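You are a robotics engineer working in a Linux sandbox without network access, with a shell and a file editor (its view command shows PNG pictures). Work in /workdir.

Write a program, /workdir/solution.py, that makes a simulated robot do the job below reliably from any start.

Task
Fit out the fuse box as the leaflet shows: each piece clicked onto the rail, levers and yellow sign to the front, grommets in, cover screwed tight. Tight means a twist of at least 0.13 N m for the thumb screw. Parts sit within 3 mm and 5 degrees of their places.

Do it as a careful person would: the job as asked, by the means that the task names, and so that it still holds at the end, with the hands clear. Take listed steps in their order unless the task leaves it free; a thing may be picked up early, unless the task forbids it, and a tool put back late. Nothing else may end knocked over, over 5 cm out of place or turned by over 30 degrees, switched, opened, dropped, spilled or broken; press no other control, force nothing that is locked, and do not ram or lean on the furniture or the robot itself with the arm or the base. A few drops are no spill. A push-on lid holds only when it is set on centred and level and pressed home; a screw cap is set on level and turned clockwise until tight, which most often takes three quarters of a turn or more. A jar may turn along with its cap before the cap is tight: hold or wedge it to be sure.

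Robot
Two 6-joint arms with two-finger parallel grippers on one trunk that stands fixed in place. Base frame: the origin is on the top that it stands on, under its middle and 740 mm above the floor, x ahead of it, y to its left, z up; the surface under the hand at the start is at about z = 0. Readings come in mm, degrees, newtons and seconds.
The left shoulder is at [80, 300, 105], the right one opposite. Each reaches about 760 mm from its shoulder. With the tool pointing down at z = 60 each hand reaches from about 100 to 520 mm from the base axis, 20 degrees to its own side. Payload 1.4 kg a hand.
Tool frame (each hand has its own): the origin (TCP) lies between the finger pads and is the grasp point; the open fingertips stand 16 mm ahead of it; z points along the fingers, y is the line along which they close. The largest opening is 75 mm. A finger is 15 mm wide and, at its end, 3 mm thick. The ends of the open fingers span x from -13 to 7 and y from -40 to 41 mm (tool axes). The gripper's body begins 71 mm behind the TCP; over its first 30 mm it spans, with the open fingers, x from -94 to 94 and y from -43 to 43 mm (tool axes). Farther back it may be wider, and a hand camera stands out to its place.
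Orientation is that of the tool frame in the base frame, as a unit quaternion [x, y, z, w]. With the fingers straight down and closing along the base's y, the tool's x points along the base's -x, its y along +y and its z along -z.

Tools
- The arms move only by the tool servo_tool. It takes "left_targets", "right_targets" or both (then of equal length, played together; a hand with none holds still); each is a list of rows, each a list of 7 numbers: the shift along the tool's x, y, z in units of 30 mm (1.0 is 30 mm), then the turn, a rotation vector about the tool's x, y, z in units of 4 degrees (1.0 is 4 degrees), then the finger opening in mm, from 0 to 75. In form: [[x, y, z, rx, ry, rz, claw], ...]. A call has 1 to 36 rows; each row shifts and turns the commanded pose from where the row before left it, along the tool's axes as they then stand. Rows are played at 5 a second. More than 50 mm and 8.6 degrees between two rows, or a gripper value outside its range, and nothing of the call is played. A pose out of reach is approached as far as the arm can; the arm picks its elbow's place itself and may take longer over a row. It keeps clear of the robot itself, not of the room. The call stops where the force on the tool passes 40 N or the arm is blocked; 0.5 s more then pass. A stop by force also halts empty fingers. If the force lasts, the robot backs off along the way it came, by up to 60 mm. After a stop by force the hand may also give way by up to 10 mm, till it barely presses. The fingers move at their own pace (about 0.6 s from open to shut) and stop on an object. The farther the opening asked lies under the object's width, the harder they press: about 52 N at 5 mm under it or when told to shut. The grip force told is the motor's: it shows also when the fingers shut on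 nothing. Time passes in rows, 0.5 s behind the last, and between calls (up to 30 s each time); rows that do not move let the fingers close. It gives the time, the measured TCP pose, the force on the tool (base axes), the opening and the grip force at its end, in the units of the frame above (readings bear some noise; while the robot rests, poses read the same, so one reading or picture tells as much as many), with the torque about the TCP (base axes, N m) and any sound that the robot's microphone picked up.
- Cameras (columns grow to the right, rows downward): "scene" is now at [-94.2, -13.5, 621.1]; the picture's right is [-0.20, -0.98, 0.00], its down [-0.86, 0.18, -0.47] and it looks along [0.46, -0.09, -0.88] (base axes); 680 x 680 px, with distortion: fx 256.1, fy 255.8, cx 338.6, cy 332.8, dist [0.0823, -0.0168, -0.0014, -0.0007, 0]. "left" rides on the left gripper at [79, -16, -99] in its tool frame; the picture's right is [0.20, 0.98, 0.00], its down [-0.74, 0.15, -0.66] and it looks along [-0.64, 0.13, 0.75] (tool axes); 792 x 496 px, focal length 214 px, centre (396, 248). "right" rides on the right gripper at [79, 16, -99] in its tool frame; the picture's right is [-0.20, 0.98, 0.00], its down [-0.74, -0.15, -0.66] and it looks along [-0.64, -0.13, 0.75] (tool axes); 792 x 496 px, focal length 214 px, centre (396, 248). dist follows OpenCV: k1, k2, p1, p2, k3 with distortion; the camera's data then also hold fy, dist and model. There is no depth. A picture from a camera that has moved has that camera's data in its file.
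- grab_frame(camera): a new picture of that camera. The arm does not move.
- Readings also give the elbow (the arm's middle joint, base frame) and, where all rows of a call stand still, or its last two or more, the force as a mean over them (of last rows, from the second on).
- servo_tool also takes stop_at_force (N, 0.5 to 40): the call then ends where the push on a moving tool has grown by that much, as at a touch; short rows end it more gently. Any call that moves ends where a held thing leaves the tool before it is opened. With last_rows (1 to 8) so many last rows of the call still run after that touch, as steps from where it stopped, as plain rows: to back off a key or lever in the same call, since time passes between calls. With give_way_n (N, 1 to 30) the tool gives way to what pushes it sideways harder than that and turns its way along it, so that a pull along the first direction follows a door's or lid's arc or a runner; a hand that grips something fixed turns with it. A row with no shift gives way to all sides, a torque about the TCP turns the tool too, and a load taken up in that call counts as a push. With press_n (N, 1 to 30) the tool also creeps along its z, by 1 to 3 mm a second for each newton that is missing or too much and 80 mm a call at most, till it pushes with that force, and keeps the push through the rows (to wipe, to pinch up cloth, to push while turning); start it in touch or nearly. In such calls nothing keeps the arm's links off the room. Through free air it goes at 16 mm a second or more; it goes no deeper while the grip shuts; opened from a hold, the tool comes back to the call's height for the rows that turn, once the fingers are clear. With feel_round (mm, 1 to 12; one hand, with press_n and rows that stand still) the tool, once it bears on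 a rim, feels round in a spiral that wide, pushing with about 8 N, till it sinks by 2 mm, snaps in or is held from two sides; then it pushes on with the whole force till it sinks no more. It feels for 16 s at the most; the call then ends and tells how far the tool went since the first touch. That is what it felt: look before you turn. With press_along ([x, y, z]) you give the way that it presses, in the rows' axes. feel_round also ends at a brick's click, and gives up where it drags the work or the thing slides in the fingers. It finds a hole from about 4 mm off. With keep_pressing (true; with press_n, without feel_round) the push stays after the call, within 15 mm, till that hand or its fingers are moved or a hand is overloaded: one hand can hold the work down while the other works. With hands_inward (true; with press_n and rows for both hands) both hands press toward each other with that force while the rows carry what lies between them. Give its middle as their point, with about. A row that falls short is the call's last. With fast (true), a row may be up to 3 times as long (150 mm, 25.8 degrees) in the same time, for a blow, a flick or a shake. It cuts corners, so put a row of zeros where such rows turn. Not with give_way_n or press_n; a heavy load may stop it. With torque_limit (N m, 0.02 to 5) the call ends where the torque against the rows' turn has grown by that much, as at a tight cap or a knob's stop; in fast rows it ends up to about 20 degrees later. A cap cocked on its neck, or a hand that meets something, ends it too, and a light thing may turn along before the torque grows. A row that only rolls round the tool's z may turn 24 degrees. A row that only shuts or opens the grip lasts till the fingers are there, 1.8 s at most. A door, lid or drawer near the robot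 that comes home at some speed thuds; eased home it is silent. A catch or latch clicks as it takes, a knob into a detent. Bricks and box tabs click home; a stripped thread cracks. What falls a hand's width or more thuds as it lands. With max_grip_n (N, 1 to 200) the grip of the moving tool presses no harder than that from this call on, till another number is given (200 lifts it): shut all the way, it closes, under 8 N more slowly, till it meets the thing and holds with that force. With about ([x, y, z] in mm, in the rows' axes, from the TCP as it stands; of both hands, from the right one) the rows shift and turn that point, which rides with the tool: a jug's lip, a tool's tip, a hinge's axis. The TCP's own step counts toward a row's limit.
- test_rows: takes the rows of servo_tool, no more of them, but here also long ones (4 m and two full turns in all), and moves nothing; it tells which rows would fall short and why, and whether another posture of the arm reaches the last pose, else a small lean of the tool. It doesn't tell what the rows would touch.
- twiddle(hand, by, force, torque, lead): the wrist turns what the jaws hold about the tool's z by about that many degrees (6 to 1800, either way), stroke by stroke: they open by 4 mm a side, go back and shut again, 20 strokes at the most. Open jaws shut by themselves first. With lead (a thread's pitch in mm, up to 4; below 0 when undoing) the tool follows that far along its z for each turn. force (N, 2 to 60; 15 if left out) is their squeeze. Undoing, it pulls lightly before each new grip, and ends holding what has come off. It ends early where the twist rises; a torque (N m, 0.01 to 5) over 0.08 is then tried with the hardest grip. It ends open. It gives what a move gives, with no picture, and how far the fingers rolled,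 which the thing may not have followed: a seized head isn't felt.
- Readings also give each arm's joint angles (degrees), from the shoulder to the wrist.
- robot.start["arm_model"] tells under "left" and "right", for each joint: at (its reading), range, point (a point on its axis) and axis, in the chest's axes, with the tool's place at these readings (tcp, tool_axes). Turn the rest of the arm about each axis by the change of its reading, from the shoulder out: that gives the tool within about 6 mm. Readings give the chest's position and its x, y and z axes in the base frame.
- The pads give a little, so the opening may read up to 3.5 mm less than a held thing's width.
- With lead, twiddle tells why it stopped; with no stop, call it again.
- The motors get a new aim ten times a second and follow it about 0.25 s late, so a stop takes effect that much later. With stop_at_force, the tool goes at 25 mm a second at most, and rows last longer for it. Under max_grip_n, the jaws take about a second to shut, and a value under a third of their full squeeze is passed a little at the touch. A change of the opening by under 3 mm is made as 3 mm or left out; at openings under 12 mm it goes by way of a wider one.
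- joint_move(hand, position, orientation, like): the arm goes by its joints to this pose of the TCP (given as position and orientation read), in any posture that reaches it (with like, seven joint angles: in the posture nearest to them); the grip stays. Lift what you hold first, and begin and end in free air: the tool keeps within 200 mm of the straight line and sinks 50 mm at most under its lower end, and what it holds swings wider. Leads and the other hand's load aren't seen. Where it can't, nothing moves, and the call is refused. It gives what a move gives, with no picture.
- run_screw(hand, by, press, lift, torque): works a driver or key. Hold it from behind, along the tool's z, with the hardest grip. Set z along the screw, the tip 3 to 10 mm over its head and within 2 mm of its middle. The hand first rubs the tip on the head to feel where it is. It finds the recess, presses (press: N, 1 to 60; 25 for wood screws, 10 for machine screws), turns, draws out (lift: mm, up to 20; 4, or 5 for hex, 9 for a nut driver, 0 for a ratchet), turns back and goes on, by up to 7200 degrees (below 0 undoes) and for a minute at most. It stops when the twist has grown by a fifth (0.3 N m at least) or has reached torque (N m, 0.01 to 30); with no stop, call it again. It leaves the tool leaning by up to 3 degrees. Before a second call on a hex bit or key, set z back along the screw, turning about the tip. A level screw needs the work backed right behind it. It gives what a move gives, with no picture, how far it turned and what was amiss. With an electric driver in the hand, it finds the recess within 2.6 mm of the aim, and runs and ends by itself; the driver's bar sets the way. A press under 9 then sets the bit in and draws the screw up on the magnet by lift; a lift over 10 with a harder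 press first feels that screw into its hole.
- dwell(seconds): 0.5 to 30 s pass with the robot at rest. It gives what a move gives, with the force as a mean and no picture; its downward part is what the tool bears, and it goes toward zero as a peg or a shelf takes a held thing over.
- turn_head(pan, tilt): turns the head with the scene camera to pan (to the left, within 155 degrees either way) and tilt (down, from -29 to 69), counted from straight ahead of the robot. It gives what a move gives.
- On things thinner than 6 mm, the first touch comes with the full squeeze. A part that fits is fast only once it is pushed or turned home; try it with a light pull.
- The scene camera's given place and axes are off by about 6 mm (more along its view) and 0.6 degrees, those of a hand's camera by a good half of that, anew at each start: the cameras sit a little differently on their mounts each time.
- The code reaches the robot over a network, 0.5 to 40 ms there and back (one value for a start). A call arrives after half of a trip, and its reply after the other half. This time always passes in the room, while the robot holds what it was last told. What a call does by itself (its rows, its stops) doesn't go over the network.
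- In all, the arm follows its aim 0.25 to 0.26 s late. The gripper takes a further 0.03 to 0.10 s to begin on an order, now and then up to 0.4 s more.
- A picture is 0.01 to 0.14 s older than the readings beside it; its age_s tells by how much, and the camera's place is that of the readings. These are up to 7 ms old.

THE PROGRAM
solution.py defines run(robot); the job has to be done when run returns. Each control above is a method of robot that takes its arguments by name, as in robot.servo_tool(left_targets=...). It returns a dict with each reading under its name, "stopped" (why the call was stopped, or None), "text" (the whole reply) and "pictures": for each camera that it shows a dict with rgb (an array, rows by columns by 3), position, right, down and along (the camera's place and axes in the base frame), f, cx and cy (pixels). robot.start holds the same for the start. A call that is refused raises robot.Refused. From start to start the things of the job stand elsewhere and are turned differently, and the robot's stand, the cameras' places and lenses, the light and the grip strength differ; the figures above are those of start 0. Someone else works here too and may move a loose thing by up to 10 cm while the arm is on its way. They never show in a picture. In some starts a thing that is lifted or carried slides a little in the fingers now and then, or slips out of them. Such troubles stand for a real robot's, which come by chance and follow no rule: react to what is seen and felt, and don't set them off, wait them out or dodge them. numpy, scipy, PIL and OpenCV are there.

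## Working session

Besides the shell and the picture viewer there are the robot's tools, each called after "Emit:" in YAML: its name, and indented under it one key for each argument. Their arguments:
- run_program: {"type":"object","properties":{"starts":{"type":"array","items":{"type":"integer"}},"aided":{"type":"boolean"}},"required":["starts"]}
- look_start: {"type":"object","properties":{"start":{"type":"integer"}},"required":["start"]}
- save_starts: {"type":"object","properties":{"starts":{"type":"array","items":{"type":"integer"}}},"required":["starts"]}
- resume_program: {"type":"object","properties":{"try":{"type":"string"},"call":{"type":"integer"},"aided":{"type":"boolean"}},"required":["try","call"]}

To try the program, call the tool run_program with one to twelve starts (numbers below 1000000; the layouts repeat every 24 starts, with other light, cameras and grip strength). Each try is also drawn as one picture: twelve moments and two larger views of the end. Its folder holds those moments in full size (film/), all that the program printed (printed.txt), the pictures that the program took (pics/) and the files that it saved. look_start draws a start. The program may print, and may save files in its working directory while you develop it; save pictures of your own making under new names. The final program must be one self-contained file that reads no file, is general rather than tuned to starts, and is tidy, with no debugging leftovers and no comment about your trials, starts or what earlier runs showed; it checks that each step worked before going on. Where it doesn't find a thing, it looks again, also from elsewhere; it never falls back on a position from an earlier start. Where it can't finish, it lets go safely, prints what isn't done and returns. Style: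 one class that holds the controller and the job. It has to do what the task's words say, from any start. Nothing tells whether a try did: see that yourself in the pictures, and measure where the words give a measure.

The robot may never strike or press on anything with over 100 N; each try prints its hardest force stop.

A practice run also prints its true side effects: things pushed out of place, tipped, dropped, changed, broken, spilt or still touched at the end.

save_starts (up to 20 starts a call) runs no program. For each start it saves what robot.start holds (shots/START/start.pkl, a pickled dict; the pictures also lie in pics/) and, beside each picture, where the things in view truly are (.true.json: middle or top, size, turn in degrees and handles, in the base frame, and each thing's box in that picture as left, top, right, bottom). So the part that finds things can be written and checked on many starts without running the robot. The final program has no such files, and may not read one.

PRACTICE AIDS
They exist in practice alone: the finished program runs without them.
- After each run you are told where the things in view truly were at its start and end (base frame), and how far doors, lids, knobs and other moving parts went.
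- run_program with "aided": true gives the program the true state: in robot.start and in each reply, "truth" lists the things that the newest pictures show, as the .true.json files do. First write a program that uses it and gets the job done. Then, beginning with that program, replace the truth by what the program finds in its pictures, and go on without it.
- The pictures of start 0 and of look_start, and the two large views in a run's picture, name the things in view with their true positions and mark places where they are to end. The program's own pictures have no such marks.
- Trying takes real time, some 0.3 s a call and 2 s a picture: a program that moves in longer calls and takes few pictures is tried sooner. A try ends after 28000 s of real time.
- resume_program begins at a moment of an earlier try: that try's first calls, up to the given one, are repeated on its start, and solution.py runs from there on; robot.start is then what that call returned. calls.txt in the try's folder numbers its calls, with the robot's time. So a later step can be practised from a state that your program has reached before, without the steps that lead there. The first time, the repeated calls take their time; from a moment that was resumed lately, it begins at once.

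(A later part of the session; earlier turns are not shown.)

```bash
cd /workdir && sed -n 1,400p src/4_class.py
```

```text
# ---------------------------------------------------------------- the job

CELL, CHART_CORNER, CHART_SIZE = 2.0, np.array([-500.0, -1100.0]), (750, 1100)
MARGINS = np.array([0, 2, 4, 6, 10, 16])
TALLEST = 82                    # of the loose things
SIGHT = 430.0                   # how far a hand's camera tells things apart
BACK = 40.0                     # how far a hand stands back from a grasp
ORDER = ('red isolator', 'yellow trip switch', 'orange cooker trip', 'purple ring trip', 'blue heater trip',
         'black shed trip', 'green lighting trip', 'green lighting trip', 'blanking piece')
ZENITH = np.array([300.0, 0.0, 4500.0])
ENOUGH = {SCREW: .5, HOLDER: .42}       # support that it takes to accept a fit, where it is less than usual
PARTS = (GROMMET, GROMMET, *ORDER, COVER, SCREW, SCREW)


def plain_to_see(eye, points):
    distance = norm(points - eye, axis=1)
    return (distance < SIGHT) & (eye[2] - points[:, 2] > .4 * distance)


def cells(points):
    return np.clip((points[..., :2] - CHART_CORNER) / CELL + .5, 0, np.array(CHART_SIZE) - 1).astype(int)


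def symmetries(kind, pose):
    """The poses in which a thing looks the same as in this one."""
    if kind == SCREW and pose[2, 2] > .7:
        return pose @ turn(Z, np.arange(0, 360, 15))
    return pose @ np.array(MIRROR[:2 if kind in (GROMMET, 'blanking piece') else 1])


def opening_for(grasp):
    return min(75, round(grasp.width) + 20)


class FuseBoxFitter:
    """Drives the arms, keeps track of the things on the bench and does the job.

    A step that does not work out raises RuntimeError; the job then frees the hand,
    looks again and tries anew.
    """

    def __init__(self, robot):
        self.robot, self.reading = robot, robot.start
        self.random = np.random.default_rng(0)
        self.arms = {}
        for hand in SIDE:
            mount = inv(self.read_pose(hand)) @ camera_pose(robot.start['pictures'][hand])
            self.arms[hand] = Record(aim=None, opening=75, zero=np.zeros(6), stand=np.eye(4), flange=np.eye(4),
                                     given_mount=mount, mount=mount, errors=np.zeros(17), sightings=[])
        self.hand = 'left'
        self.things, self.box = [], None
        self.held, self.grip = None, None
        self.bench, self.walls, self.surveying = None, [], True
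        self.heights = self.bulky = None

    # ------------------------------------------------------------ readings and moves

    @property
    def arm(self):
        return self.arms[self.hand]

    @property
    def width(self):
        return self.reading[self.hand + '_width']

    def read_pose(self, hand):
        pose = shift(*self.reading[hand + '_position'])
        pose[:3, :3] = Rotation.from_quat(self.reading[hand + '_orientation']).as_matrix()
        return pose

    def motors_at(self, read_pose):
        return inverse(self.hand, read_pose)[0]

    def motors(self):
        return self.motors_at(self.read_pose(self.hand))

    def links(self, q):
        return [self.arm.stand @ frame for frame in links(self.hand, q)]

    def forward(self, q):
        return self.arm.stand @ forward(self.hand, q) @ self.arm.flange

    def inverse(self, pose):
        return inverse(self.hand, inv(self.arm.stand) @ pose @ inv(self.arm.flange))

    def true_joints(self, motors):
        return motors + self.arm.zero + sag(self.hand, motors)

    def joints(self):
        return self.true_joints(self.motors())

    def tool(self):
        return self.forward(self.joints())

    def aimed(self):
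        """The joint angles last commanded."""
        return self.true_joints(self.motors() if self.arm.aim is None else self.arm.aim)

    def take_aim(self):
        """Makes the commanded pose known by a joint move to where the arm is. For free air."""
        pose = self.read_pose(self.hand)
        self.reading = self.robot.joint_move(hand=self.hand, position=pose[:3, 3].tolist(),
                                             orientation=Rotation.from_matrix(pose[:3, :3]).as_quat().tolist())
        self.arm.aim, self.arm.exact = self.motors_at(pose), True

    def play(self, path, **options):
        """One servo call through these joint angles, one row each. Tells why it stopped, if it did."""
        arm, path = self.arm, np.asarray(path)
        motors = np.clip(path - arm.zero - sag(self.hand, path - arm.zero), LOWEST + .5, HIGHEST - .5)
        poses = forward(self.hand, np.vstack([arm.aim, motors]))
        steps = to_vector(inv(poses[:-1]) @ poses[1:]) / (30, 30, 30, 4, 4, 4)
        rows = [[*step, arm.opening] for step in steps.tolist()]
        self.reading = self.robot.servo_tool(**{self.hand + '_targets': rows}, **options)
        arm.aim = motors[-1]
        if self.reading['stopped']:
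            arm.aim, arm.exact = self.motors(), False
        return self.reading['stopped']

    def glide(self, corners, pace=1.0, **options):
        """Follows straight lines in joint space from the present aim, starting and ending gently."""
        corners = [self.aimed()] + list(corners)
        path = np.vstack([np.linspace(a, b, int(abs(b - a).max()) + 2) for a, b in zip(corners, corners[1:])])
        poses = self.forward(path)
        way, angle = apart(poses[:-1], poses[1:])
        time = np.r_[0, np.cumsum(np.maximum(way / 42, angle / 8) / pace + 1e-9)]
        calls = int(time[-1] // 30) + 1
        for start in np.arange(calls) * time[-1] / calls:
            length = time[-1] / calls
            count = int(np.ceil(length + min(3.0, 2 * np.sqrt(length))))
            speed = np.minimum(1, np.minimum(np.arange(count) + .7, count - np.arange(count) - .5) / 2.6)
            moments = start + length * np.cumsum(speed) / speed.sum()
            stopped = self.play(np.stack([np.interp(moments, time, angles) for angles in path.T], 1), **options)
            if stopped:
                raise RuntimeError('a move ended early: ' + stopped)

    def line(self, start, goal):
        """Joint angles along the straight way between two tool poses."""
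        share = np.linspace(0, 1, int(max(apart(start, goal)) / 4) + 2)[1:, None]
        path, room = self.inverse(start @ from_vector(share * to_vector(inv(start) @ goal)))
        if room.min() < 0:
            raise RuntimeError('a pose is out of reach')
        return path

    def move(self, goal, pace=.4, **options):
        self.glide(self.line(self.forward(self.aimed()), goal), pace, **options)

    def nudge(self, offset, pace=.25, **options):
        self.move(shift(*offset) @ self.forward(self.aimed()), pace, **options)

    def creep(self, goal):
        """A short move from where the tool really is, with an allowance for each joint's friction."""
        q, aim = self.joints(), self.aimed()
        step = self.inverse(goal)[0] - q
        way = np.sign(step)
        new = np.where(abs(step) > .1, q + step + way * np.clip(way * (aim - q), .05, .8), aim)
        if self.play(np.linspace(aim, new, int(apart(self.tool(), goal)[0] / 5) + 2)[1:]):
            raise RuntimeError('a move ended early: ' + self.reading['stopped'])

    def settle(self, goal, tolerance=1.0, point=(0, 0, 0), tries=5):
        """Creeps until a point that rides with the tool is at its goal."""
        for _ in range(tries):
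            tool = self.tool()
            miss, level = carry(goal, point) - carry(tool, point), apart(tool, goal)[1] < .7
            if level and norm(miss) < tolerance:
                return
            if norm(miss) > 14:
                raise RuntimeError('the hand is held up')
            self.creep(shift(*miss) @ tool if level else goal)

    def set_fingers(self, opening):
        self.arm.opening = opening
        self.play([self.aimed()] * 3)

    def relax(self):
        """Aims at where the hand is, so that it no longer pushes."""
        self.glide([self.joints()], .5)

    # ------------------------------------------------------------ keeping clear

    def add(self, kind, pose, shape=None):
        thing = Record(kind=kind, pose=pose, shape=shape or model(kind).shape, seated=False, facing=0.0,
                       number=len(self.things) and self.things[-1].number + 1)
        self.things.append(thing)
        return thing

    def others(self, *skip):
        return [thing for thing in self.things if not any(thing is other for other in skip)]

    def robot_parts(self):
        """The mast, the arms' feet and the idle arm."""
        parts = [np.vstack([disc(0, 0, 40, (0, 700)), disc(-170, 0, 40, (0, 700))]), disc(0, 0, 55, (0, 25))]
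        for hand, (x, y, _) in BASE.items():
            parts += [disc(x, y, 50, (0, 135)), grid((x - 38, x + 38), (y - 102, y + 102), (0, 12))]
            if hand != self.hand:
                places = [frame[:3, 3] for frame in links(hand, inverse(hand, self.read_pose(hand))[0])]
                parts += [np.vstack([disc(x, y, 70, (0, z + 60)) for x, y, z in pair])
                          for pair in zip(places[1:], places[2:])]
        return parts

    def chart(self, *skip):
        """Draws the heights of all that stands on the bench, widened by each of the margins."""
        parts = self.robot_parts() + self.walls + [carry(thing.pose, part) for thing in self.others(self.held, *skip)
                                                   for part in thing.shape.parts]
        height = np.full(CHART_SIZE, -100, 'i2')
        for part in sorted(parts, key=lambda part: part[:, 2].max()):
            corners = ((part[:, :2] - CHART_CORNER) / CELL).round().astype('i4')
            cv2.fillConvexPoly(height, cv2.convexHull(corners[:, ::-1].copy()), round(part[:, 2].max()))
        if self.surveying:
            height = np.maximum(height, TALLEST)
        self.heights = np.stack([cv2.dilate(height, cv2.getStructuringElement(
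            cv2.MORPH_ELLIPSE, (2 * round(margin / CELL) + 1,) * 2)) for margin in MARGINS], -1)
        self.bulky = cv2.dilate(height, np.ones((41, 41), 'u1'))

    def gaps(self, points):
        """Distances from points to what is charted, up to the widest margin."""
        cell = cells(points)
        above = points[..., 2:].astype('f4') - self.heights[cell[..., 0], cell[..., 1]]
        return np.minimum(np.maximum(above, np.r_[-99, MARGINS[:-1]].astype('f4')).min(-1), MARGINS[-1])

    def clearance(self, path, opening, load=None):
        """The least room round the arm, its hand and a load, at each of these joint angles."""
        skin = gripper(self.hand, opening).skin
        give = np.where(skin[:, 2] > -14, 2.5, 0)
        if load is not None:
            skin, give = np.vstack([skin, load]), np.r_[give, np.zeros(len(load))]
        rooms = []
        for part in np.array_split(path, len(path) // 400 + 1):
            frames = self.links(part)
            points = carry(frames[-1] @ self.arm.flange, skin)
            elbow, bend, wrist = (frames[k][:, :3, 3] for k in (2, 3, 4))
            limbs = np.concatenate([np.linspace(elbow, bend, 6, axis=1), wrist[:, None]], 1)
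            cell = cells(limbs)
            rooms.append(np.min([(self.gaps(points) + give).min(1), (points[..., 2] + 2 * give).min(1),
                                 (limbs[..., 2] - 45 - np.maximum(self.bulky[cell[..., 0], cell[..., 1]], 0)).min(1)], 0))
        return np.concatenate(rooms)

    def room(self, path):
        """Clearance with the hand as it is."""
        load = carry(self.grip, model(self.held.kind).skin) if self.held else None
        return self.clearance(np.atleast_2d(path), round(max(self.width, self.arm.opening)), load)

    def column(self, pose, height):
        """Joint angles that lift the tool from a pose, leaning it outward only where it has to."""
        outward = unit((pose[:3, 3] - BASE[self.hand]) * (1, 1, 0))
        leans, pulls = grid(np.arange(0, 45, 1.5), (0, 8, 16, 30)).T
        path = [self.inverse(pose)[0]]
        for rise in np.linspace(0, height, int(height / 10) + 2)[1:]:
            motion = from_vector(np.c_[-pulls[:, None] * outward + (0, 0, rise),
                                       leans[:, None] * np.cross(outward, (0, 0, 1))])
            q, room = self.inverse(about(pose[:3, 3], motion) @ pose)
            path.append(q[np.argmin(leans + pulls / 3 + 30 * np.maximum(3 - room, 0))])
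        return np.array(path[1:])

    def route(self, start, goal):
        """Corners of a free way in joint space."""
        need = min(12, *self.room([start, goal])) - .6
        lift = np.eye(6)[1]
        trials = [[start - a * lift, goal - b * lift] for a, b in
                  sorted(itertools.product((0, 7, 15, 25, 40), repeat=2), key=sum)]
        for _ in range(150):
            via = (start + goal) / 2 + self.random.normal((0, -25, 5, -10, 0, 0), (25, 18, 25, 25, 25, 35))
            trials.append([start - self.random.uniform(0, 25) * lift, via, goal - self.random.uniform(0, 25) * lift])
        for trial in trials:
            corners = [start, *np.clip(trial, LOWEST + 2, HIGHEST - 2), goal]
            path = np.vstack([np.linspace(a, b, int(abs(b - a).max() / 1.5) + 2) for a, b in zip(corners, corners[1:])])
            if all(self.room(path[::every]).min() >= need for every in (6, 1)):
                return corners[1:]
        raise RuntimeError('no free way for the arm')

    def way_up(self, pose, room=11):
        """The part of the column over a pose that it takes to get into the clear."""
        path = np.vstack([self.inverse(pose)[0], self.column(pose, 130)])
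        rooms = self.room(path)
        return path[:np.argmax(rooms >= min(room, rooms.max())) + 1]

    def travel(self, goal, pace=1.0):
        """Takes the hand to a pose by a free way, coming down on it where the room is tight."""
        self.chart()
        if not self.arm.exact:
            self.glide(self.way_up(self.tool()), .5)
            self.take_aim()
        up, down = self.way_up(self.forward(self.aimed())), self.way_up(goal)[::-1]
        corners = [*up, *self.route(up[-1], down[0])]
        if len(down) > 2:
            self.glide(corners, pace)
            self.glide(down, .4)
        else:
            self.glide([*corners, *down], pace)
        if apart(self.tool(), goal)[0] > 14:
            self.arm.exact = False
            raise RuntimeError('the hand did not arrive')

    # ------------------------------------------------------------ looking

    def look(self):
        """A view from the working hand."""
        arm = self.arm
        picture = self.robot.grab_frame(camera=self.hand)['pictures'][self.hand]
        motors = self.motors_at(camera_pose(picture) @ inv(arm.given_mount))
        tool = self.forward(self.true_joints(motors))
        view = make_view(picture, tool @ arm.mount)
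        view.motors, view.tool = motors, tool
        view.own = [(gripper(self.hand, round(self.width)), tool)] + self.robot_bodies(self.hand)
        if self.held:
            self.held.pose = tool @ self.grip
        return view

    def robot_bodies(self, looking=None):
        """The robot's own shapes with their poses, without the hand that looks."""
        fixed, *limbs, hand_shape = robot_shapes()
        bodies = [(shape, np.eye(4)) for shape in fixed]
        for hand, arm in self.arms.items():
            frames = [arm.stand @ frame for frame in links(hand, inverse(hand, self.read_pose(hand))[0] + arm.zero)]
            bodies += list(zip(limbs, frames)) + [(hand_shape, frames[-1])] * (hand != looking)
        return bodies

    def look_round(self):
        """Views from the head, to both sides and ahead."""
        views = []
        for pan in (-55, 0, 55):
            self.reading = self.robot.turn_head(pan=pan, tilt=55)
            picture = self.robot.grab_frame(camera='scene')['pictures']['scene']
            views.append(make_view(picture, camera_pose(picture)))
            views[-1].own = self.robot_bodies()
        return views

    def find_bench(self, views):
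        """Finds the bench as a rectangle of one colour round the mast, and the walls beside it."""
        xs, ys = (np.arange(low, low + CELL * size, 8) for low, size in zip(CHART_CORNER, CHART_SIZE))
        points = grid(xs, ys, (0,))
        colours = np.full((len(views), len(points), 3), np.nan)
        for view, row in zip(views, colours):
            seen = in_sight(view, points, view.own, 5)
            row[seen] = colours_at(view, points[seen])
            row -= np.nanmedian(row[norm(points - (60, 0, 0), axis=1) < 170], 0)
        light, tint = colours.mean(2), np.ptp(colours, axis=2)
        plain = ((light > -.7) & (light < .45) & (tint < .09)).any(0)
        votes = np.where(plain, 1, np.where(np.isnan(light).all(0), -.02, -.5))
        self.bench = max((rectangle(points, votes, angle) for angle in range(90)), key=lambda found: found.votes)
        for k in range(4):
            side, (far, wide) = self.bench.pose @ turn(Z, 90 * k), np.roll(self.bench.half, k)
            out, along, _ = carry(inv(side), points).T
            beyond = tint[:, (out > far + 30) & (out < far + 160) & (abs(along) < wide)]
            if (beyond < .45).sum() > max(40, (beyond > .45).sum()):
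                self.walls.append(carry(side, grid((far + 15, far + 400), (-wide - 300, wide + 300), (0, 999))))

    def on_bench(self, points, inset=0.0):
        return (abs(carry(inv(self.bench.pose), points)[..., :2]) < self.bench.half - inset).all(-1)

    def bench_points(self, step, height=0.0):
        xs, ys = (np.linspace(step / 2 - half, half - step / 2, int(2 * half / step) + 1) for half in self.bench.half)
        return carry(self.bench.pose, grid(xs, ys, (height,)))

    def find_large(self, views, kind, places, yaws):
        """Searches the head's views for the box or the leaflet, round each of some places."""
        shape, fits = model(kind).shape, []
        for place in places:
            around = place + grid(*[np.arange(-160, 161, 40)] * 2, (40,))
            view = max(views, key=lambda view: in_sight(view, around, view.own).sum()
                       - norm(project(view, place) - view.centre) / 100)
            others = self.around(view)
            x, y, *_, yaw = to_vector(search(view, shape, [np.eye(4)], [place[:2]], yaws, 120, others).pose)
            found = search(view, shape, [np.eye(4)], (x, y) + grid(BOTH, BOTH) * 60, yaw + np.array([-3, 0, 3]), 70, others)
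            fits.append(track(view, shape, found.pose, others, (10, 10, 4, .6, .6, 3)))
        return max(fits, key=lambda result: result.count * result.support)

    def find_box(self, views):
        """Finds the box where its brown plate and brass rail show, and the leaflet behind it."""
        points, warm = self.bench_points(10, 20), 0
        for view in views:
            seen, tint = in_sight(view, points, view.own), np.full(len(points), np.nan)
            tint[seen] = colours_at(view, points[seen]) @ (1, 0, -1)
            warm = warm | (tint > np.nanmedian(np.r_[tint, 0]) + .3)
        points, places = points[(warm > 0) & self.on_bench(points, 60)], []
        while len(points) and len(places) < 3:
            near = norm(points[:, None] - points, axis=2) < 110
            near = near[near.sum(1).argmax()]
            places.append(points[near].mean(0) * (1, 1, 0))
            points = points[~near]
        box = self.find_large(views, BOX, places, np.arange(0, 180, 6)) if places else None
        if box is None or box.support < .35:
            raise RuntimeError('the box is not to be seen')
        pose = levelled(BOX, box.pose)
        self.things = []
        self.box = self.add(BOX, pose @ MIRROR[int(pose[:3, Y] @ pose[:3, 3] < 0)])
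        leaflet = self.find_large(views, LEAFLET, carry(self.box.pose, grid((-150, 50), (250,), (0,))),
                                  to_vector(self.box.pose)[5] + np.arange(-16, 17, 4))
        if leaflet.support < .3:
            raise RuntimeError('the leaflet is not to be seen')
        self.add(LEAFLET, levelled(LEAFLET, leaflet.pose))

    def around(self, view, *skip):
        return view.own + [(thing.shape, thing.pose) for thing in self.others(*skip) if thing.kind != UNKNOWN]

    def find_fingers(self):
        """Finds how the hand's camera really sits, from where it sees the fingers."""
        arm, views = self.arm, []
        for opening in (30, 75):
            self.set_fingers(opening)
            view = self.look()
```

```bash
cd /workdir && sed -n 400,800p src/4_class.py
```

```text
            view = self.look()
            view.pose = shift(z=1000) @ arm.given_mount
            views.append((view, solid(finger_parts(self.hand, self.width), 2),
                          solid(palm_parts(self.hand, self.width), 50)))
        home, steps = shift(z=1000), np.arange(-10, 10.1, 1.25)
        offsets, merit = grid(steps, steps, steps), 0
        for view, fingers, palm in views:
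            edges = outline(view, fingers, home, [(palm, home)], 2)
            pixels = project(view, carry(home, edges.points) + offsets[:, None])
            across = sum(sample(slope.mean(2), pixels) * normal for slope, normal in zip(slopes(view, 1.5), edges.normals.T))
            merit = merit + np.clip(across * np.sign(edges.contrast.sum(1)), 0, .5).sum(1)
        start = home @ shift(*offsets[merit.argmax()])
        fits = [fit(view, fingers, home, [(palm, start)], (8, 8, 8, .2, .2, .2), start=start, reaches=(3, 2, 2))
                for view, fingers, palm in views]
        offset = np.linalg.solve(sum(found.information for found in fits),
                                 sum(found.information @ to_vector(inv(home) @ found.pose) for found in fits))
        arm.mount = inv(from_vector(offset)) @ arm.given_mount

    def calibrate(self):
        """Fits the joints' zeros, the arm's stand and its flange to all sightings of the box."""
        arm = self.arm
        motors, seen, pivots, weights = (np.array(column) for column in zip(*arm.sightings))
        sagging = motors + sag(self.hand, motors)
        spread = np.r_[[3, 1.2, 1.2, 2, 2, 2], [15, 15, 1.5, .6, 1.2], [1, 1, 1, .3, .4, .3]]

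        def unpack(errors):
            return errors[:6], about(BASE[self.hand], from_vector([*errors[6:11], 0])), from_vector(errors[11:])

        def misses(step):
            zero, stand, flange = unpack(arm.errors + step)
            camera = stand @ forward(self.hand, sagging + zero) @ flange @ arm.mount
            miss = to_vector(inv(camera @ seen) @ self.box.pose @ pivots)
            return np.r_[(weights @ miss[..., None]).ravel(), (arm.errors + step) / spread]

        arm.errors = arm.errors + least_squares(misses, np.zeros(len(spread)), loss='soft_l1', f_scale=1.5,
                                                x_scale=spread, max_nfev=25).x
        arm.zero, arm.stand, arm.flange = unpack(arm.errors)

    def sight_box(self, view, spread=(1.5, 1.5, 1.5, .4, .4, .4)):
        """Where the box is in a view. A good sighting is kept for calibration."""
        found = track(view, self.box.shape, self.box.pose, self.around(view, self.box), spread, self.box.pose)
        if found.support > .4 and found.count > 80:
            data = found.information - np.diag(np.array(spread) ** -2.0) + 1e-6 * np.eye(6)
            doubt = 4 * inv(data) + np.diag([.35, .35, .35, .1, .1, .1]) ** 2
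            self.arm.sightings.append((view.motors, inv(view.pose) @ found.pose @ found.pivot, found.pivot,
                                       np.linalg.cholesky(inv(doubt)).T))
        return found

    def vantages(self, points, distance, count=6000):
        """Joint angles from which the hand's camera might see points; with how well it sees each."""
        middle = points.mean(0) - BASE[self.hand]
        q = self.random.uniform((-55, -45, 35, 0, -55, -110), (55, 70, 150, 84, 55, 110), (count, 6))
        q[:, 0] = np.clip(q[:, 0] + np.degrees(np.arctan2(middle[1], middle[0])), LOWEST[0] + 5, HIGHEST[0] - 5)
        cameras = self.forward(q) @ self.arm.mount
        local = carry(inv(cameras), points)
        u, v = np.moveaxis(local[..., :2] / np.maximum(local[..., 2:], 1), -1, 0)
        free = (abs(u) < 1.4) & (v > -.95) & (v < np.interp(abs(u), (0, .6, 1.2), (-.22, -.2, .5)))
        steep = unit(cameras[:, None, :3, 3] - points)[..., 2]
        merit = free * np.clip(steep / .7, 0, 1) * np.minimum(distance / np.maximum(norm(local, axis=2), 1), 1)
        self.chart()
        best = np.argsort(-merit.sum(1))[:1200]
        best = best[self.room(q[best]) >= MARGINS[-1]]
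        best = best[self.room(q[best] + (0, 3, 0, 0, 0, 0)) >= MARGINS[-1]]
        return q[best], merit[best]

    def prepare(self, hand):
        """Puts a hand to work; the first time, calibrates it on the box."""
        self.hand = hand
        if self.arm.sightings:
            return
        corners = carry(self.box.pose, grid((-150, 0, 150), (-75, 75), (RIM,)))
        q, merit = self.vantages(corners, 300, 20000)
        q = q[merit.sum(1) >= min(.8 * merit.sum(1).max(), np.sort(merit.sum(1))[::-1][:150].min())]
        chosen = [q[0]]
        for _ in range(8):
            chosen.append(q[np.argmax(np.min([norm((q - other) * (1, 1, 1, 1.5, 1.5, .5), axis=1) for other in chosen], 0))])
        while chosen:
            goal = chosen.pop(np.argmin([abs(other - self.joints()).max() for other in chosen]))
            self.travel(self.forward(goal))
            if self.arm.mount is self.arm.given_mount:
                self.find_fingers()
            before = len(self.arm.sightings)
            self.sight_box(self.look(), (12, 12, 8, 3, 3, 3) if before < 3 else (5, 5, 4, 1.5, 1.5, 1.5))
            if len(self.arm.sightings) > before:
                self.calibrate()
        if len(self.arm.sightings) < 3:
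            raise RuntimeError('the hand camera does not find the box')

    def refresh(self, view, thing, spread=ON_BENCH):
        """Measures a thing on the bench anew. Tells whether it is still there."""
        found = track(view, thing.shape, levelled(thing.kind, thing.pose), self.around(view, thing), spread)
        if found.support < ENOUGH.get(thing.kind, .62) - .15:
            return False
        thing.pose = found.pose
        self.check_facing(view, thing)
        return True

    def check_facing(self, view, thing):
        """Weighs which way round a lever or the cover's sign is."""
        if thing.kind == COVER or (thing.kind in CAPS and thing.kind != 'blanking piece'):
            other = thing.pose @ MIRROR[1]
            thing.facing += difference(view, thing.shape, thing.pose, other, self.around(view, thing))
            if thing.facing < 0:
                thing.pose, thing.facing = other, -thing.facing

    def measure_grip(self, view):
        """Finds how the held thing sits in the fingers."""
        thing = self.held
        found = track(view, thing.shape, thing.pose, self.around(view, thing), IN_HAND, view.tool @ turn(X, 90))
        if found.support > .25:
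            thing.pose, self.grip = found.pose, inv(view.tool) @ found.pose
        return found

    # ------------------------------------------------------------ finding the things

    def loose(self, *kinds):
        return [thing for thing in self.others(self.held) if thing.kind in (kinds or PARTS) and not thing.seated]

    def missing(self):
        """The kinds of which not all are accounted for."""
        known = [thing.kind for thing in self.things]
        return {kind for kind in PARTS if known.count(kind) < PARTS.count(kind)}

    def stray_points(self, view, margin):
        """Where on the bench a view shows edges that belong to nothing known."""
        points = on_level(view, strays(view, self.around(view), margin), 10)
        return points[self.on_bench(points, 25)]

    def surplus(self, thing):
        return thing.kind in PARTS and [other.kind for other in self.things].count(thing.kind) > PARTS.count(thing.kind)

    def identify(self, view, points):
        """Tries the shapes of the job on what shows these stray edges. Returns the kind and pose that fit best."""
        others, known = self.around(view), [thing.kind for thing in self.things]
        guesses = [(kind, model(kind).shape, *lie) for kind in (WIDE[0], ORDER[3], GROMMET, SCREW)
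                   + (COVER,) * (COVER not in known) for lie in model(kind).lies]
        if HOLDER not in known:
            guesses += [(HOLDER, loaded_holder(screws), np.eye(4), 360 if screws == 1 else 180) for screws in range(3)]
        trials, sight = [], unit(points - view.pose[:3, 3])
        for kind, shape, rest, turns in guesses:
            yaws = np.arange(0, turns, min(20, 800 / shape.radius))
            found = search(view, shape, [rest], [points.mean(0)[:2]], yaws, max(35, .9 * shape.radius), others)
            if found.support < .4:
                continue
            if kind in CAPS:
                kind = cap_kind(view, kind, found.pose, others)
                shape = model(kind).shape
                found = max((fit(view, shape, found.pose @ way, others, ON_BENCH) for way in MIRROR),
                            key=lambda result: result.count * result.support)
            found.kind, found.alike = kind, likeness(view, shape, found.pose, others)
            found.share = (cast([(shape, found.pose)], view.pose[:3, 3], sight, 4).body == 0).mean()
            trials.append(found)
        self.trials = trials
        good = [trial for trial in trials if trial.count > 25 and trial.share > .3 and trial.support > ENOUGH.get(trial.kind, .62)
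                and trial.alike > (.3 if trial.kind in (SCREW, HOLDER) else .55) and self.on_bench(trial.pose[:3, 3])]
        return max(good, key=lambda trial: trial.count * trial.support ** 2, default=None)

    def well_seen(self, view, kind, pose, *skip):
        skin = carry(pose, model(kind).skin)
        skin = skin[skin[:, 2] > .6 * skin[:, 2].max()]
        return plain_to_see(view.pose[:3, 3], skin).all() and in_sight(view, skin, self.around(view, *skip)).mean() > .85

    def find_standing_screws(self, view):
        shape = model(SCREW).shape
        for pose in (holder.pose @ stand for holder in self.loose(HOLDER) for stand in STANDS):
            taken = any(apart(screw.pose, pose)[0] < 8 for screw in self.loose(SCREW))
            if not taken and self.well_seen(view, SCREW, pose):
                found = track(view, shape, pose, self.around(view), (2, 2, 1, .6, .6, .1))
                self.trials = [Record(kind='stand', support=found.support, count=found.count, alike=likeness(view, shape, found.pose, self.around(view)), share=0)]; self.trace('stand', None)
                if found.support > .45 and found.count > 15:
                    self.add(SCREW, found.pose)

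    def scan(self, view):
        """Checks the known things in a view and adds new ones. Returns the points that it can make nothing of."""
        for thing in self.loose(*PARTS, HOLDER):
            if self.well_seen(view, thing.kind, thing.pose, thing) and (self.surplus(thing) or not self.refresh(view, thing)):
                self.things = self.others(thing)
        puzzles = np.zeros((0, 3))
        for _ in range(16):
            self.find_standing_screws(view)
            points = self.stray_points(view, 5)
            points = points[plain_to_see(view.pose[:3, 3], points) & ~within(points, puzzles, 3)]
            points = points[densest(points, 35)]
            if len(points) < 12:
                break
            found = self.identify(view, points)
            if found:
                self.check_facing(view, self.add(found.kind, found.pose))
            else:
                puzzles = np.vstack([puzzles, points])
        return np.vstack([puzzles] + [carry(thing.pose, thing.shape.middle) for thing in self.loose() if self.surplus(thing)])

    def survey(self, points, weights, wanted=None):
        """Looks at points of the bench until they have been seen well, or a wanted kind of thing has turned up.

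        What stays a puzzle from several sides is charted as an unknown obstacle.
        """
        self.things = [thing for thing in self.things
                       if thing.kind != UNKNOWN or not within(thing.shape.middle[None], points[weights > 0], 40)[0]]
        self.surveying, eyes, failures = True, [], np.zeros(len(points))
        while len(eyes) < 18 and (wanted is None or wanted in self.missing()):
            bodies = [(thing.shape, thing.pose) for thing in self.things] + [(shape, np.eye(4)) for shape in robot_shapes()[0]]
            weights[(cast(bodies, ZENITH, unit(points - ZENITH), 12).body >= 0) & (failures == 0)] = 0
            goal = self.best_vantage(points, weights, eyes)
            if goal is None:
                break
            self.travel(self.forward(goal))
            view = self.look()
            eyes.append(view.pose[:3, 3])
            puzzling = within(points, self.scan(view), 24)
            seen = plain_to_see(eyes[-1], points) & in_sight(view, points, self.around(view, *self.loose()), 5)
            failures = (failures + puzzling) * (puzzling | ~seen)
            weights[:] = np.where(puzzling, np.maximum(8 - 2 * failures, 0), weights * np.where(seen, 0, .97))
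        for point in points[failures >= 3]:
            self.add(UNKNOWN, np.eye(4), solid([(disc(*point[:2], 16, (0, 36), 8), DARK)], 99))
        self.surveying = False

    def best_vantage(self, points, weights, eyes):
        """Joint angles for a view, from a new side, of the place with most weight. Gives up what can't be seen."""
        while True:
            open_points = np.nonzero(weights)[0]
            focus = open_points[densest(points[open_points], 190, weights[open_points])]
            if weights[focus].sum() < 2.5:
                return None
            targets = points[self.random.choice(focus, 50, p=weights[focus] / weights[focus].sum())]
            q, merit = self.vantages(targets, 230)
            order, values = np.argsort(-merit.sum(1))[:80], []
            for k in order:
                eye = (self.forward(q[k]) @ self.arm.mount)[:3, 3]
                bodies = [(thing.shape, thing.pose) for thing in self.loose(BOX, LEAFLET)]
                bodies += zip(robot_shapes()[1:3], self.links(q[k]))
                free = (cast(bodies, eye, unit(targets - eye), 6).body < 0) & plain_to_see(eye, targets)
                values.append(merit[k] @ free * min([1] + [norm(eye - other) / 100 for other in eyes]))
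            if values and max(values) > 5:
                return q[order[np.argmax(values)]]
            weights[focus] = 0

    def take_stock(self):
        """Finds the bench, the box and the loose things, and calibrates the arm that is to fit them."""
        views = self.look_round()
        for self.hand in SIDE:
            self.take_aim()
            self.glide([np.r_[self.aimed()[0], -25, 88, 85, 0, 0]])
        views += self.look_round()
        self.find_bench(views)
        self.find_box(views)
        points = self.bench_points(30, 10)
        weights = np.ones(len(points))
        for view in views:
            weights[in_sight(view, points, self.around(view), 15)] = 0
        for view in views:
            weights[within(points, self.stray_points(view, 15), 25)] = 2
        self.prepare(min(SIDE, key=lambda hand: norm(BASE[hand] - self.box.pose[:3, 3])))
        self.survey(points, weights * (norm(points - BASE[self.hand], axis=1) < 800))

    # ------------------------------------------------------------ planning

    def grasp_costs(self, poses, grasps):
        """For a thing in each of these poses, the cost of each grasp; infinite where it won't do."""
        tools = poses[:, None] @ np.array([grasp.pose for grasp in grasps])
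        (q, slack), (back, back_slack) = (self.inverse(tools @ shift(z=-way)) for way in (0, BACK))
        slack = np.minimum(slack, back_slack + 1)
        good = (slack > 3.5) & (tools[..., 2, 2] < -.3)
        room = np.zeros(good.shape)
        opening = max(opening_for(grasp) for grasp in grasps)
        room[good] = self.clearance(q[good], opening)
        for share in (.5, 1):
            good &= room > 4.5
            room[good] = np.minimum(room[good], self.clearance((q + share * (back - q))[good], opening) + 2)
        good &= room > 4.5
        cost = 10 / np.maximum(slack, 1) + 8 / np.maximum(room - 2, 1) + [grasp.cost for grasp in grasps]
        return np.where(good, cost, np.inf)

    def free_places(self, thing, count):
        """Resting poses for a thing on free spots of the bench."""
        shape = model(thing.kind)
        rests = np.array([rest for rest in shape.rests if thing.kind != SCREW or rest[2, 2] < .7])
        angle, radius = self.random.uniform((-2.2, 170), (2.2, 440), (8 * count, 2)).T
        x, y, _ = BASE[self.hand]
        poses = (shift(x + radius * np.cos(angle), y + radius * np.sin(angle))
                 @ turn(Z, self.random.uniform(0, 360, len(angle))) @ rests[np.arange(len(angle)) % len(rests)])
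        points = carry(poses, shape.skin)
        return poses[self.on_bench(points, 60).all(1) & (self.gaps(points).min(1) >= 10)][:count]

    def plan(self, thing, seat):
        """The next grasp on the cheapest way to a thing's seat, and where it takes the thing."""
        grasps = model(thing.kind).grasps
        starts, ends = symmetries(thing.kind, levelled(thing.kind, thing.pose)), symmetries(thing.kind, seat)
        self.chart(thing, *[other for other in self.things if other.seated and thing.kind in CAPS])
        last = self.grasp_costs(ends, grasps) + [0 if grasp.seats else np.inf for grasp in grasps]
        self.chart(thing)
        first = self.grasp_costs(starts, grasps)
        to_go, targets = last.min(0), ends[last.argmin(0)]
        onward = np.zeros(len(grasps), bool)
        if (first.min(0) + to_go).min() > 12:
            places = self.free_places(thing, 600)
            costs = self.grasp_costs(places, grasps)
            way = norm(places[:, :2, 3] - thing.pose[:2, 3], axis=1) / 250
            for _ in range(3):
                via = costs + (8 + way + (costs + to_go).min(1))[:, None]
                better = via.min(0) < to_go
                to_go[better], targets[better] = via.min(0)[better], places[via.argmin(0)[better]]
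                onward |= better
        start, k = np.unravel_index((first + to_go).argmin(), first.shape)
        return Record(cost=first[start, k] + to_go[k], hand=self.hand, grasp=grasps[k], start=starts[start],
                      target=targets[k], final=not onward[k])

    # ------------------------------------------------------------ handling

    def pick(self, thing, seat):
        """Goes to a thing, looks at it from close by, takes it and lifts it. Returns the plan that it follows."""
        for _ in range(4):
            step = self.plan(thing, seat)
            if not np.isfinite(step.cost):
                raise RuntimeError('no grasp for the ' + thing.kind)
            self.arm.opening = opening_for(step.grasp)
            self.travel(step.start @ step.grasp.pose @ shift(z=-BACK))
            thing.pose = step.start
            if not self.refresh(self.look(), thing):
                raise RuntimeError('the %s is not where it was' % thing.kind)
            way, angle = apart(thing.pose, step.start)
            if way < 8 and (angle < 8 or thing.kind == SCREW):
                break
        else:
            raise RuntimeError('the %s does not stay put' % thing.kind)
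        goal = thing.pose @ step.grasp.pose
        self.move(goal @ shift(z=-6))
        self.settle(goal @ shift(z=-6), 1.5, tries=2)
        self.move(goal)
        self.settle(goal, 1.0, tries=2)
        tool = self.tool()
        self.set_fingers(0)
        if not step.grasp.width - 5 < self.width < step.grasp.width + 2:
            raise RuntimeError('the grasp of the %s missed' % thing.kind)
        self.held, self.grip = thing, inv(tool) @ thing.pose
        self.grip = self.squared(self.grip, step.grasp)
        self.glide(self.column(self.tool(), 25), .3)
        return step

    @staticmethod
    def squared(grip, grasp):
        """A grip after the fingers have centred the thing and squared it up."""
        change = to_vector(grip @ grasp.pose)
        return from_vector(change * (1, 0, 1, 0, 1, 0)) @ inv(grasp.pose)

    def let_go(self, room=20):
        """Opens the fingers and draws the hand back."""
        thing = self.held
        thing.pose, self.held = self.tool() @ self.grip, None
        self.set_fingers(min(75, round(self.width + room)))
        start = self.forward(self.aimed())
        path, slack = self.inverse(start @ shift(z=-np.linspace(5, BACK, 8)))
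        self.glide(path[slack > 0], .35)

    def set_down(self, pose):
        """Sets the held thing on the bench in a resting pose."""
        thing = self.held
        self.travel(shift(z=22) @ pose @ inv(self.grip), .8)
        self.measure_grip(self.look())
        goal = pose @ inv(self.grip)
        self.move(shift(z=5) @ goal)
        self.settle(shift(z=5) @ goal, 2, tries=2)
        self.nudge((0, 0, -9))
        self.relax()
        self.let_go()
        if not self.refresh(self.look(), thing):
            raise RuntimeError('the %s did not stay as it was set down' % thing.kind)

    def fetch(self, thing, seat):
        """Gets a thing into the hand with a grasp that can seat it. Returns the seat's pose for that grasp."""
        for _ in range(6):
            step = self.pick(thing, self.box.pose @ seat)
            if step.final:
                return inv(self.box.pose) @ step.target
            self.set_down(step.target)
        raise RuntimeError('no way to bring the %s to its place' % thing.kind)
```

```bash
cd /workdir && cat src/5_job.py harness.py solution.py ov.py t_str.py
```

```text
    # ------------------------------------------------------------ fitting

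    def survey_seat(self):
        """Measures the held thing and the box in one picture. Returns the box's pose as seen from here."""
        view = self.look()
        self.measure_grip(view)
        found = self.sight_box(view)
        return found.pose if found.support > .3 else self.box.pose

    def hold_at(self, pose, tolerance):
        goal = pose @ inv(self.grip)
        self.move(goal)
        self.settle(goal, tolerance, self.grip[:3, 3])

    def offset(self, pose):
        """Where the held thing is, seen from a pose."""
        return to_vector(inv(pose) @ self.tool() @ self.grip)

    def press(self, pose, force=(0, 0, 0), rows=4, point=(0, 0, 0)):
        """Aims the held thing at a pose and beyond, so that a point of it presses with a force in the pose's axes.

        Tells whether it was heard to click.
        """
        q = self.inverse(pose @ inv(self.grip))[0]
        aim = q + joint_torques(self.links(q), carry(pose, point), pose[:3, :3] @ force) / STIFFNESS
        rows = max(rows, int(max(apart(*self.forward([self.aimed(), aim])) / np.array([25, 5]))) + 1)
        self.play(np.linspace(self.aimed(), aim, rows + 1)[1:])
        return 'snap' in self.reading['text'] or 'click' in self.reading['text']

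    def clip_on(self, thing, place):
        """Hooks a piece's front foot on the rail, against its neighbour or the end stop, and presses it home."""
        seat = self.fetch(thing, place)
        self.travel(self.box.pose @ shift(-9, 0, 22) @ seat @ inv(self.grip), .7)
        tilt, beside = about((0, 18, 0), turn(X, 3.5)), 10 if thing.kind == ORDER[0] else 20
        for _ in range(4):
            home = self.survey_seat() @ place
            turned = inv(place) @ seat
            self.grip = self.grip @ inv(turned)
            seat = place
            self.press(home @ shift(-4, -3, beside) @ tilt); self.trace('beside', home)
            self.press(home @ shift(0, -3, beside) @ tilt, (1.5, 0, 0)); self.trace('against', home)
            self.press(home @ shift(0, -3, 4) @ tilt, (1.5, 0, -2)); self.trace('touch', home)
            self.press(home @ shift(0, 0, 2) @ tilt, (1.5, 3, -2)); self.trace('hook', home)
            self.press(home @ shift(0, 0, 1), (1, 2, -4)); self.trace('level', home)
            clicked = self.offset(home)[Z] < 4 and any(self.press(home, (.5, 0, -force)) for force in (12, 24, 32, 39, 46, 52))
            self.trace('pressed', home)
            self.press(home); self.trace('relaxed', home)
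            if clicked:
                self.let_go(12)
                thing.pose, thing.seated = self.box.pose @ place, True
                return
            self.press(home @ shift(-2, 0, 24))
        raise RuntimeError('the %s does not click in' % thing.kind)

    def slot_in(self, thing, place):
        """Dips a corner of a grommet into its notch, slides it up to the notch's side and pushes it down."""
        seat = self.fetch(thing, place)
        tilts = [about((-12 * way, 0, 5), turn(Y, 10 * way)) for way in BOTH]
        k = np.argmax([self.inverse(self.box.pose @ seat @ shift(z=34) @ tilt @ inv(self.grip))[1] for tilt in tilts])
        way, tilt = BOTH[k], tilts[k]
        self.travel(self.box.pose @ seat @ shift(-3 * way, 0, 42) @ tilt @ inv(self.grip), .7)
        for _ in range(6):
            home = self.survey_seat() @ seat
            self.hold_at(home @ shift(-3 * way, 0, 33) @ tilt, .8); self.trace('over', home)
            self.press(home @ shift(-3 * way, 0, 22) @ tilt, (0, 0, -2)); self.trace('touch', home)
            if self.offset(home)[Z] < 24.5:
                self.press(home @ shift(z=20) @ tilt, (3 * way, 0, -2)); self.trace('hook', home)
                self.press(home @ shift(z=17), (2 * way, 0, -3)); self.trace('level', home)
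                self.press(home @ shift(z=9), (0, 0, -3)); self.trace('half', home)
                if self.offset(home)[Z] < 16:
                    for force in (8, 20, 30):
                        self.press(home, (0, 0, -force)); self.trace('press', home)
                    self.press(home); self.trace('relaxed', home)
                    self.let_go(12)
                    thing.pose, thing.seated = self.box.pose @ seat, True
                    return
            self.press(home @ shift(z=40) @ tilt)
        raise RuntimeError('the grommet does not go into its notch')

    def put_on(self, thing, place):
        """Dips the front right corner of the cover's window beside the pieces, slides it up to them and lowers it."""
        self.fetch(thing, place)
        tilt = about((-100, 23, 0), turn(X, 4) @ turn(Y, 1))
        self.travel(self.box.pose @ place @ shift(3, -3, 36) @ inv(self.grip), .6)
        self.mark('cover')
        for _ in range(5):
            home = self.survey_seat() @ place
            self.hold_at(home @ shift(3, -3, 25) @ tilt, 1.2); self.trace('over', home)
            self.press(home @ shift(3, -3, 12) @ tilt, (0, 0, -1.5)); self.trace('touch', home)
            self.press(home @ shift(z=10) @ tilt, (-3, 3, -1.5)); self.trace('hook', home)
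            self.press(home @ shift(z=5), (-1.5, 1.5, -3)); self.trace('level', home)
            self.press(home, (0, 0, -5)); self.trace('down', home)
            self.press(home); self.trace('relaxed', home)
            if self.offset(home)[Z] < 3:
                self.let_go(12)
                thing.pose, thing.seated = self.box.pose @ place, True
                return
            self.press(home @ shift(z=32))
        raise RuntimeError('the cover does not go on')

    def trace(self, tag, home):
        pass

    def mark(self, name):
        pass
import os
os.environ['OPENBLAS_NUM_THREADS']='1'
import sys,time,pickle,re,json,glob,traceback
import core
from core import *
cv2.setNumThreads(1)
np.set_printoptions(precision=1,suppress=True,linewidth=220)
KIND={'isolator':ORDER[0],'trip switch':ORDER[1],'cooker trip':ORDER[2],'ring trip':ORDER[3],'heater trip':ORDER[4],'shed trip':ORDER[5],'lighting trip':ORDER[6],'blanking piece':ORDER[8],'cable grommet':GROMMET,'fuse box cover':COVER,'thumb screw':SCREW,'leaflet':LEAFLET}
def true_pose(t):
    k=KIND[t['name']]; m=model(k); mid=m.shape.middle
    if k==LEAFLET: return shift(*t['centre'][:2])@turn(Z,t['yaw'])
    R=turn(Z,t['yaw'])
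    if t['tilt']>45: R=R@turn(Y,90)@turn(Z,180) if k in CAPS else R@turn(Y,90)
    return shift(*t['centre'])@R@shift(*-mid)
def fmt(M):
    return '%s ypr%s'%(M[:3,3],Rotation.from_matrix(M[:3,:3]).as_euler('ZYX',degrees=True) if abs(M[2,0])<.8 else np.array([np.degrees(np.arctan2(M[1,2],M[0,2])),M[2,0]*90]))
class Spy:
    """counts calls, prints sounds and stops"""
    def __init__(s,robot): s.r=robot; s.start=robot.start; s.Refused=robot.Refused; s.n=0; s.pics=0; s.truth=None; s.clock=robot.start['clock']
    def __getattr__(s,name):
        f=getattr(s.r,name)
        def g(**kw):
            r=f(**kw); s.n+=1; s.clock=r.get('clock',s.clock)
            if name=='grab_frame': s.truth=r.get('truth'); s.pics+=1
            for l in r['text'].split('\n'):
                if re.search('sound|heard|microph|fell short|falls short',l) and 'none' not in l: print('   [%d] %s'%(s.n,l[:300]))
            if r.get('stopped'): print('   [%d] STOP %s'%(s.n,r['stopped'][:300]))
            return r
        return g
class Dev(FuseBoxFitter):
    def __init__(s,robot):
        spy=Spy(robot)
        if 'left' not in spy.start.get('pictures',{}) or 'right' not in spy.start.get('pictures',{}):
            spy.start=dict(spy.start,pictures=pickle.load(open('/workdir/shots/0/start.pkl','rb'))['pictures'])
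        super().__init__(spy); s.t0=time.time(); s.k=0; os.makedirs('log',exist_ok=True)
    def say(s,*a): print('%d t%.0f'%(s.robot.n,s.robot.clock),*a,flush=True)
    def record(s,view,cam):
        view.k=s.k=s.k+1
        cv2.imwrite('log/%03d.png'%view.k,(view.image[:,:,::-1]*255).round().astype('u1'))
        view.meta=dict(motors=getattr(view,'motors',None),mount=s.arm.mount,zero=s.arm.zero,cam=cam,pose=view.pose,focal=view.focal,centre=view.centre,tool=getattr(view,'tool',None),width=s.width,hand=s.hand,truth=s.robot.truth,call=s.robot.n,reading={k:v for k,v in s.reading.items() if k not in('pictures','text','truth')},arms={h:(a.stand,a.zero) for h,a in s.arms.items()},
            things=[(t.kind,t.pose,t.seated) for t in s.things if t.kind!=UNKNOWN],held=s.held and s.held.kind,fits=[])
        s.dump(view)
    def dump(s,view): pickle.dump(view.meta,open('log/%03d.pkl'%view.k,'wb'))
    def note(s,view,kind,pose): view.meta['fits'].append((kind,pose)); s.dump(view)
    def look(s):
        v=super().look(); s.record(v,s.hand); return v
    def look_round(s):
        V=super().look_round()
        for v in V: s.record(v,'scene')
        return V
    def identify(s,view,place):
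        f=super().identify(view,place)
        s.say('#%d id'%view.k,place.mean(0)[:2],len(place),'->',f and f.kind,'|',' '.join('%s %.2f/%d/%.2f/%.1f'%(t.kind[:4],t.support,t.count,t.alike,t.share) for t in s.trials if t.support>.35))
        if f: s.note(view,f.kind,f.pose)
        return f
    def audit(s,n):
        seen={}
        for c in ('scene','left','right'):
            for t in json.load(open('/workdir/shots/%d/pics/000_%s.true.json'%(n%24,c)))['things']: seen[tuple(t['centre'])]=t
        for t in s.things:
            T=[x for x in seen.values() if KIND[x['name']]==t.kind]
            if T:
                c=carry(t.pose,t.shape.middle); x=min(T,key=lambda x:norm(x['centre']-c)); print('  map %-8s err %s %s | y%d t%d f%.1f'%(t.kind[:8],c-x['centre'],fmt(t.pose).split('ypr')[1],x['yaw'],x['tilt'],t.facing))
            else: print('  map',t.kind,carry(t.pose,t.shape.middle))
        print('  missing',s.missing(),'bench',to_vector(s.bench.pose)[[0,1,5]],s.bench.half,len(s.walls))
    def truly(s,thing):
        c=carry(thing.pose,thing.shape.middle); T=[t for t in s.robot.truth or [] if KIND[t['name']]==thing.kind]
        if not T: return ''
        t=min(T,key=lambda t:norm(t['centre']-c)); return 'TRUE %s y%d t%d err %s'%(t['centre'],t['yaw'],t['tilt'],c-t['centre'])
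    def sight_box(s,view,*a):
        f=super().sight_box(view,*a); s.note(view,BOX,f.pose); s.say('#%d box %.2f n%d'%(view.k,f.support,f.count),to_vector(inv(s.box.pose)@f.pose)); return f
    def refresh(s,view,thing,*a):
        p=thing.pose; ok=super().refresh(view,thing,*a); s.note(view,thing.kind,thing.pose)
        s.say('#%d see'%view.k,thing.kind,ok,'%.2f'%core.LAST.support,'moved',to_vector(inv(p)@thing.pose),'facing %.1f'%thing.facing,s.truly(thing)); return ok
    def measure_grip(s,view):
        g=s.grip; f=super().measure_grip(view); s.note(view,s.held.kind,f.pose); s.say('#%d grip %.2f n%d'%(view.k,f.support,f.count),to_vector(s.grip@inv(g)),'w',s.width); return f
    def plan(s,thing,*a):
        t=time.time(); p=super().plan(thing,*a); s.say('plan',thing.kind,p.hand,'cost %.1f'%p.cost,'lean',p.grasp.lean,'w',p.grasp.width,'final' if p.final else fmt(p.target),'%.1fs'%(time.time()-t)); return p
    def state(s,tag,box=None,seat=None):
        r=s.reading; h=s.hand; e=''
        if s.held: e=to_vector(inv((s.box.pose if box is None else box)@(np.eye(4) if seat is None else seat))@s.tool()@s.grip)
        s.say(tag,e,'lag',(s.forward(s.aimed())-s.tool())[:3,3],'F',r[h+'_ft_force'],'w',s.width)
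    def settle(s,goal,tolerance=1.,point=(0,0,0),tries=5):
        n=s.robot.n; e0=norm(carry(goal,point)-carry(s.tool(),point)); super().settle(goal,tolerance,point,tries)
        if s.verbose: s.say('  settle %.1f -> %.1f (%.1f deg) in %d'%(e0,norm(carry(goal,point)-carry(s.tool(),point)),apart(goal,s.tool())[1],s.robot.n-n))
    verbose=False
    def trace(s,tag,home):
        if tag=='stand': t=s.trials[0]; s.say('  stand %.2f/%d/%.2f'%(t.support,t.count,t.alike))
        else: s.state(tag,home)
    def mark(s,name): s.checkpoint(name)
    def first(s,kind): return [t for t in s.things if t.kind==kind and not t.seated][0]
    def checkpoint(s,name):
        d={k:v for k,v in s.__dict__.items() if k not in('robot','reading','heights','bulky','t0')}
        d['_n']=s.robot.n; pickle.dump(d,open('state_%s.pkl'%name,'wb')); s.say('CHECKPOINT',name,'call',s.robot.n)
    def restore(s,path):
        s.__dict__.update(pickle.load(open(path,'rb'))); s.robot.n=s.__dict__.pop('_n',0)
        for t in s.things:
            if t.kind!=UNKNOWN: t.shape=model(t.kind).shape
    def cheat(s,start,box):
        """coarse map from the saved truth"""
        seen={}
        for c in ('scene','left','right'):
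            for t in json.load(open('/workdir/shots/%d/pics/000_%s.true.json'%(start%24,c)))['things']: seen[tuple(t['centre'])]=t
        s.box=s.add(BOX,box)
        for t in seen.values(): s.add(KIND[t['name']],true_pose(t))
        s.add(HOLDER,box@shift(440,-60))
        s.bench=Record(pose=shift(300,350),half=np.array([400,750.])); s.surveying=False
_track=core.track
def track(*a,**k):
    core.LAST=_track(*a,**k); return core.LAST
core.track=track
import sys
sys.path.insert(0,'/workdir')
from harness import *
def run(robot):
    s=Dev(robot); n=int(os.getcwd().split('start')[-1])
    try: s.take_stock()
    finally: s.audit(n); s.checkpoint('stock'); print('real',time.time()-s.t0,time.process_time())
"""overlay viewer: ov.py RUN[:start] k,k,k [crop|auto] """
import sys,pickle,glob
from core import *
from mont import mont
def folder(run):
    a=str(run).split(':'); return glob.glob('/workdir/runs/%03d_*%s'%(int(a[0]),'start'+a[1] if len(a)>1 else ''))[0]
def load(run,k):
    f=folder(run); m=pickle.load(open(f+'/log/%03d.pkl'%k,'rb')); im=cv2.imread(f+'/log/%03d.png'%k)[:,:,::-1].astype('f4')/255
    v=Record(image=np.ascontiguousarray(im),pose=m['pose'],focal=m['focal'],centre=m['centre'],size=np.array(im.shape[1::-1]),valid=cv2.erode(im.any(2).astype('u1'),np.ones((11,11),'u1'))>0,slopes={},tool=m['tool'],meta=m,k=k)
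    v.own=[(gripper(m['hand'],round(m['width'])),m['tool'])] if m['tool'] is not None else []
    if 'reading' in m:
        f=object.__new__(FuseBoxFitter); f.reading=m['reading']; f.arms={h:Record(stand=a,zero=z) for h,(a,z) in m['arms'].items()}
        v.own=v.own+f.robot_bodies(m['cam'])
    return v
def bodies(v,skip=None):
    T=list(v.meta['things'])
    if skip is not None:
        c=[i for i,t in enumerate(T) if t[0]==skip[0]]
        if c: T.pop(min(c,key=lambda i:norm(T[i][1][:3,3]-skip[1][:3,3])))
    return v.own+[(model(k).shape,p) for k,p,_ in T]
def draw(v,fits=None,crop=None,size=(860,540),gamma=.75,label=''):
    fits=v.meta['fits'] if fits is None else fits; P=[]
    for k,p in fits:
        e=outline(v,model(k).shape,p,bodies(v,(k,p)))
        if len(e.points):
            o,w=probe(v,e,2); P.append((e.pixels,(w>.3)&(abs(o)<.8),k))
    if crop=='auto' and P:
        u=min(P,key=lambda p:model(p[2]).shape.radius)[0]; c=(u.min(0)+u.max(0))/2; h=np.maximum((u.max(0)-u.min(0))/2+25,(64,40)); crop=(*np.maximum(c-h,0).astype(int),*np.minimum(c+h,v.size).astype(int))
    elif crop in(None,'auto'): crop=(0,0,*v.size)
    x0,y0,x1,y1=crop; s=min(size[0]/(x1-x0),size[1]/(y1-y0))
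    z=(np.clip(cv2.resize(v.image[y0:y1,x0:x1,::-1],None,fx=s,fy=s,interpolation=cv2.INTER_CUBIC),0,1)**gamma*255).astype('u1')
    for u,g,_ in P:
        for p,ok in zip(u,g): cv2.circle(z,tuple((((p-(x0,y0)+.5)*s-.5)*16).astype(int).tolist()),14,(0,255,0) if ok else (0,0,255),-1,cv2.LINE_AA,4)
    cv2.putText(z,'%d %s'%(v.k,label),(3,16),0,.6,(0,255,255),2); return z
if __name__=='__main__':
    ks=[int(k) for k in sys.argv[2].split(',')]; crop=sys.argv[3] if len(sys.argv)>3 else None
    if crop and ',' in crop: crop=tuple(map(int,crop.split(',')))
    cols=2 if len(ks)<5 else 3
    mont([draw(load(sys.argv[1],k),crop=crop,size=(800,500) if cols==2 else (560,350),fits=[] if len(sys.argv)>4 else None) for k in ks],'v/a.png',min(cols,len(ks)))
import sys
from ov import *
ims=[]
for k in map(int,sys.argv[2].split(',')):
    v=load(sys.argv[1],k); T=v.meta['things']+[(a,b,0) for a,b in v.meta['fits']]
    z=draw(v,size=(792,496)); px=strays(v,v.own+[(model(a).shape,p) for a,p,_ in T],6); P=on_level(v,px,10)
    for p in px[plain_to_see(v.pose[:3,3],P)].astype(int): z[p[1],p[0]]=(255,0,255)
    ims.append(z)
mont(ims,'v/a.png',2)
```

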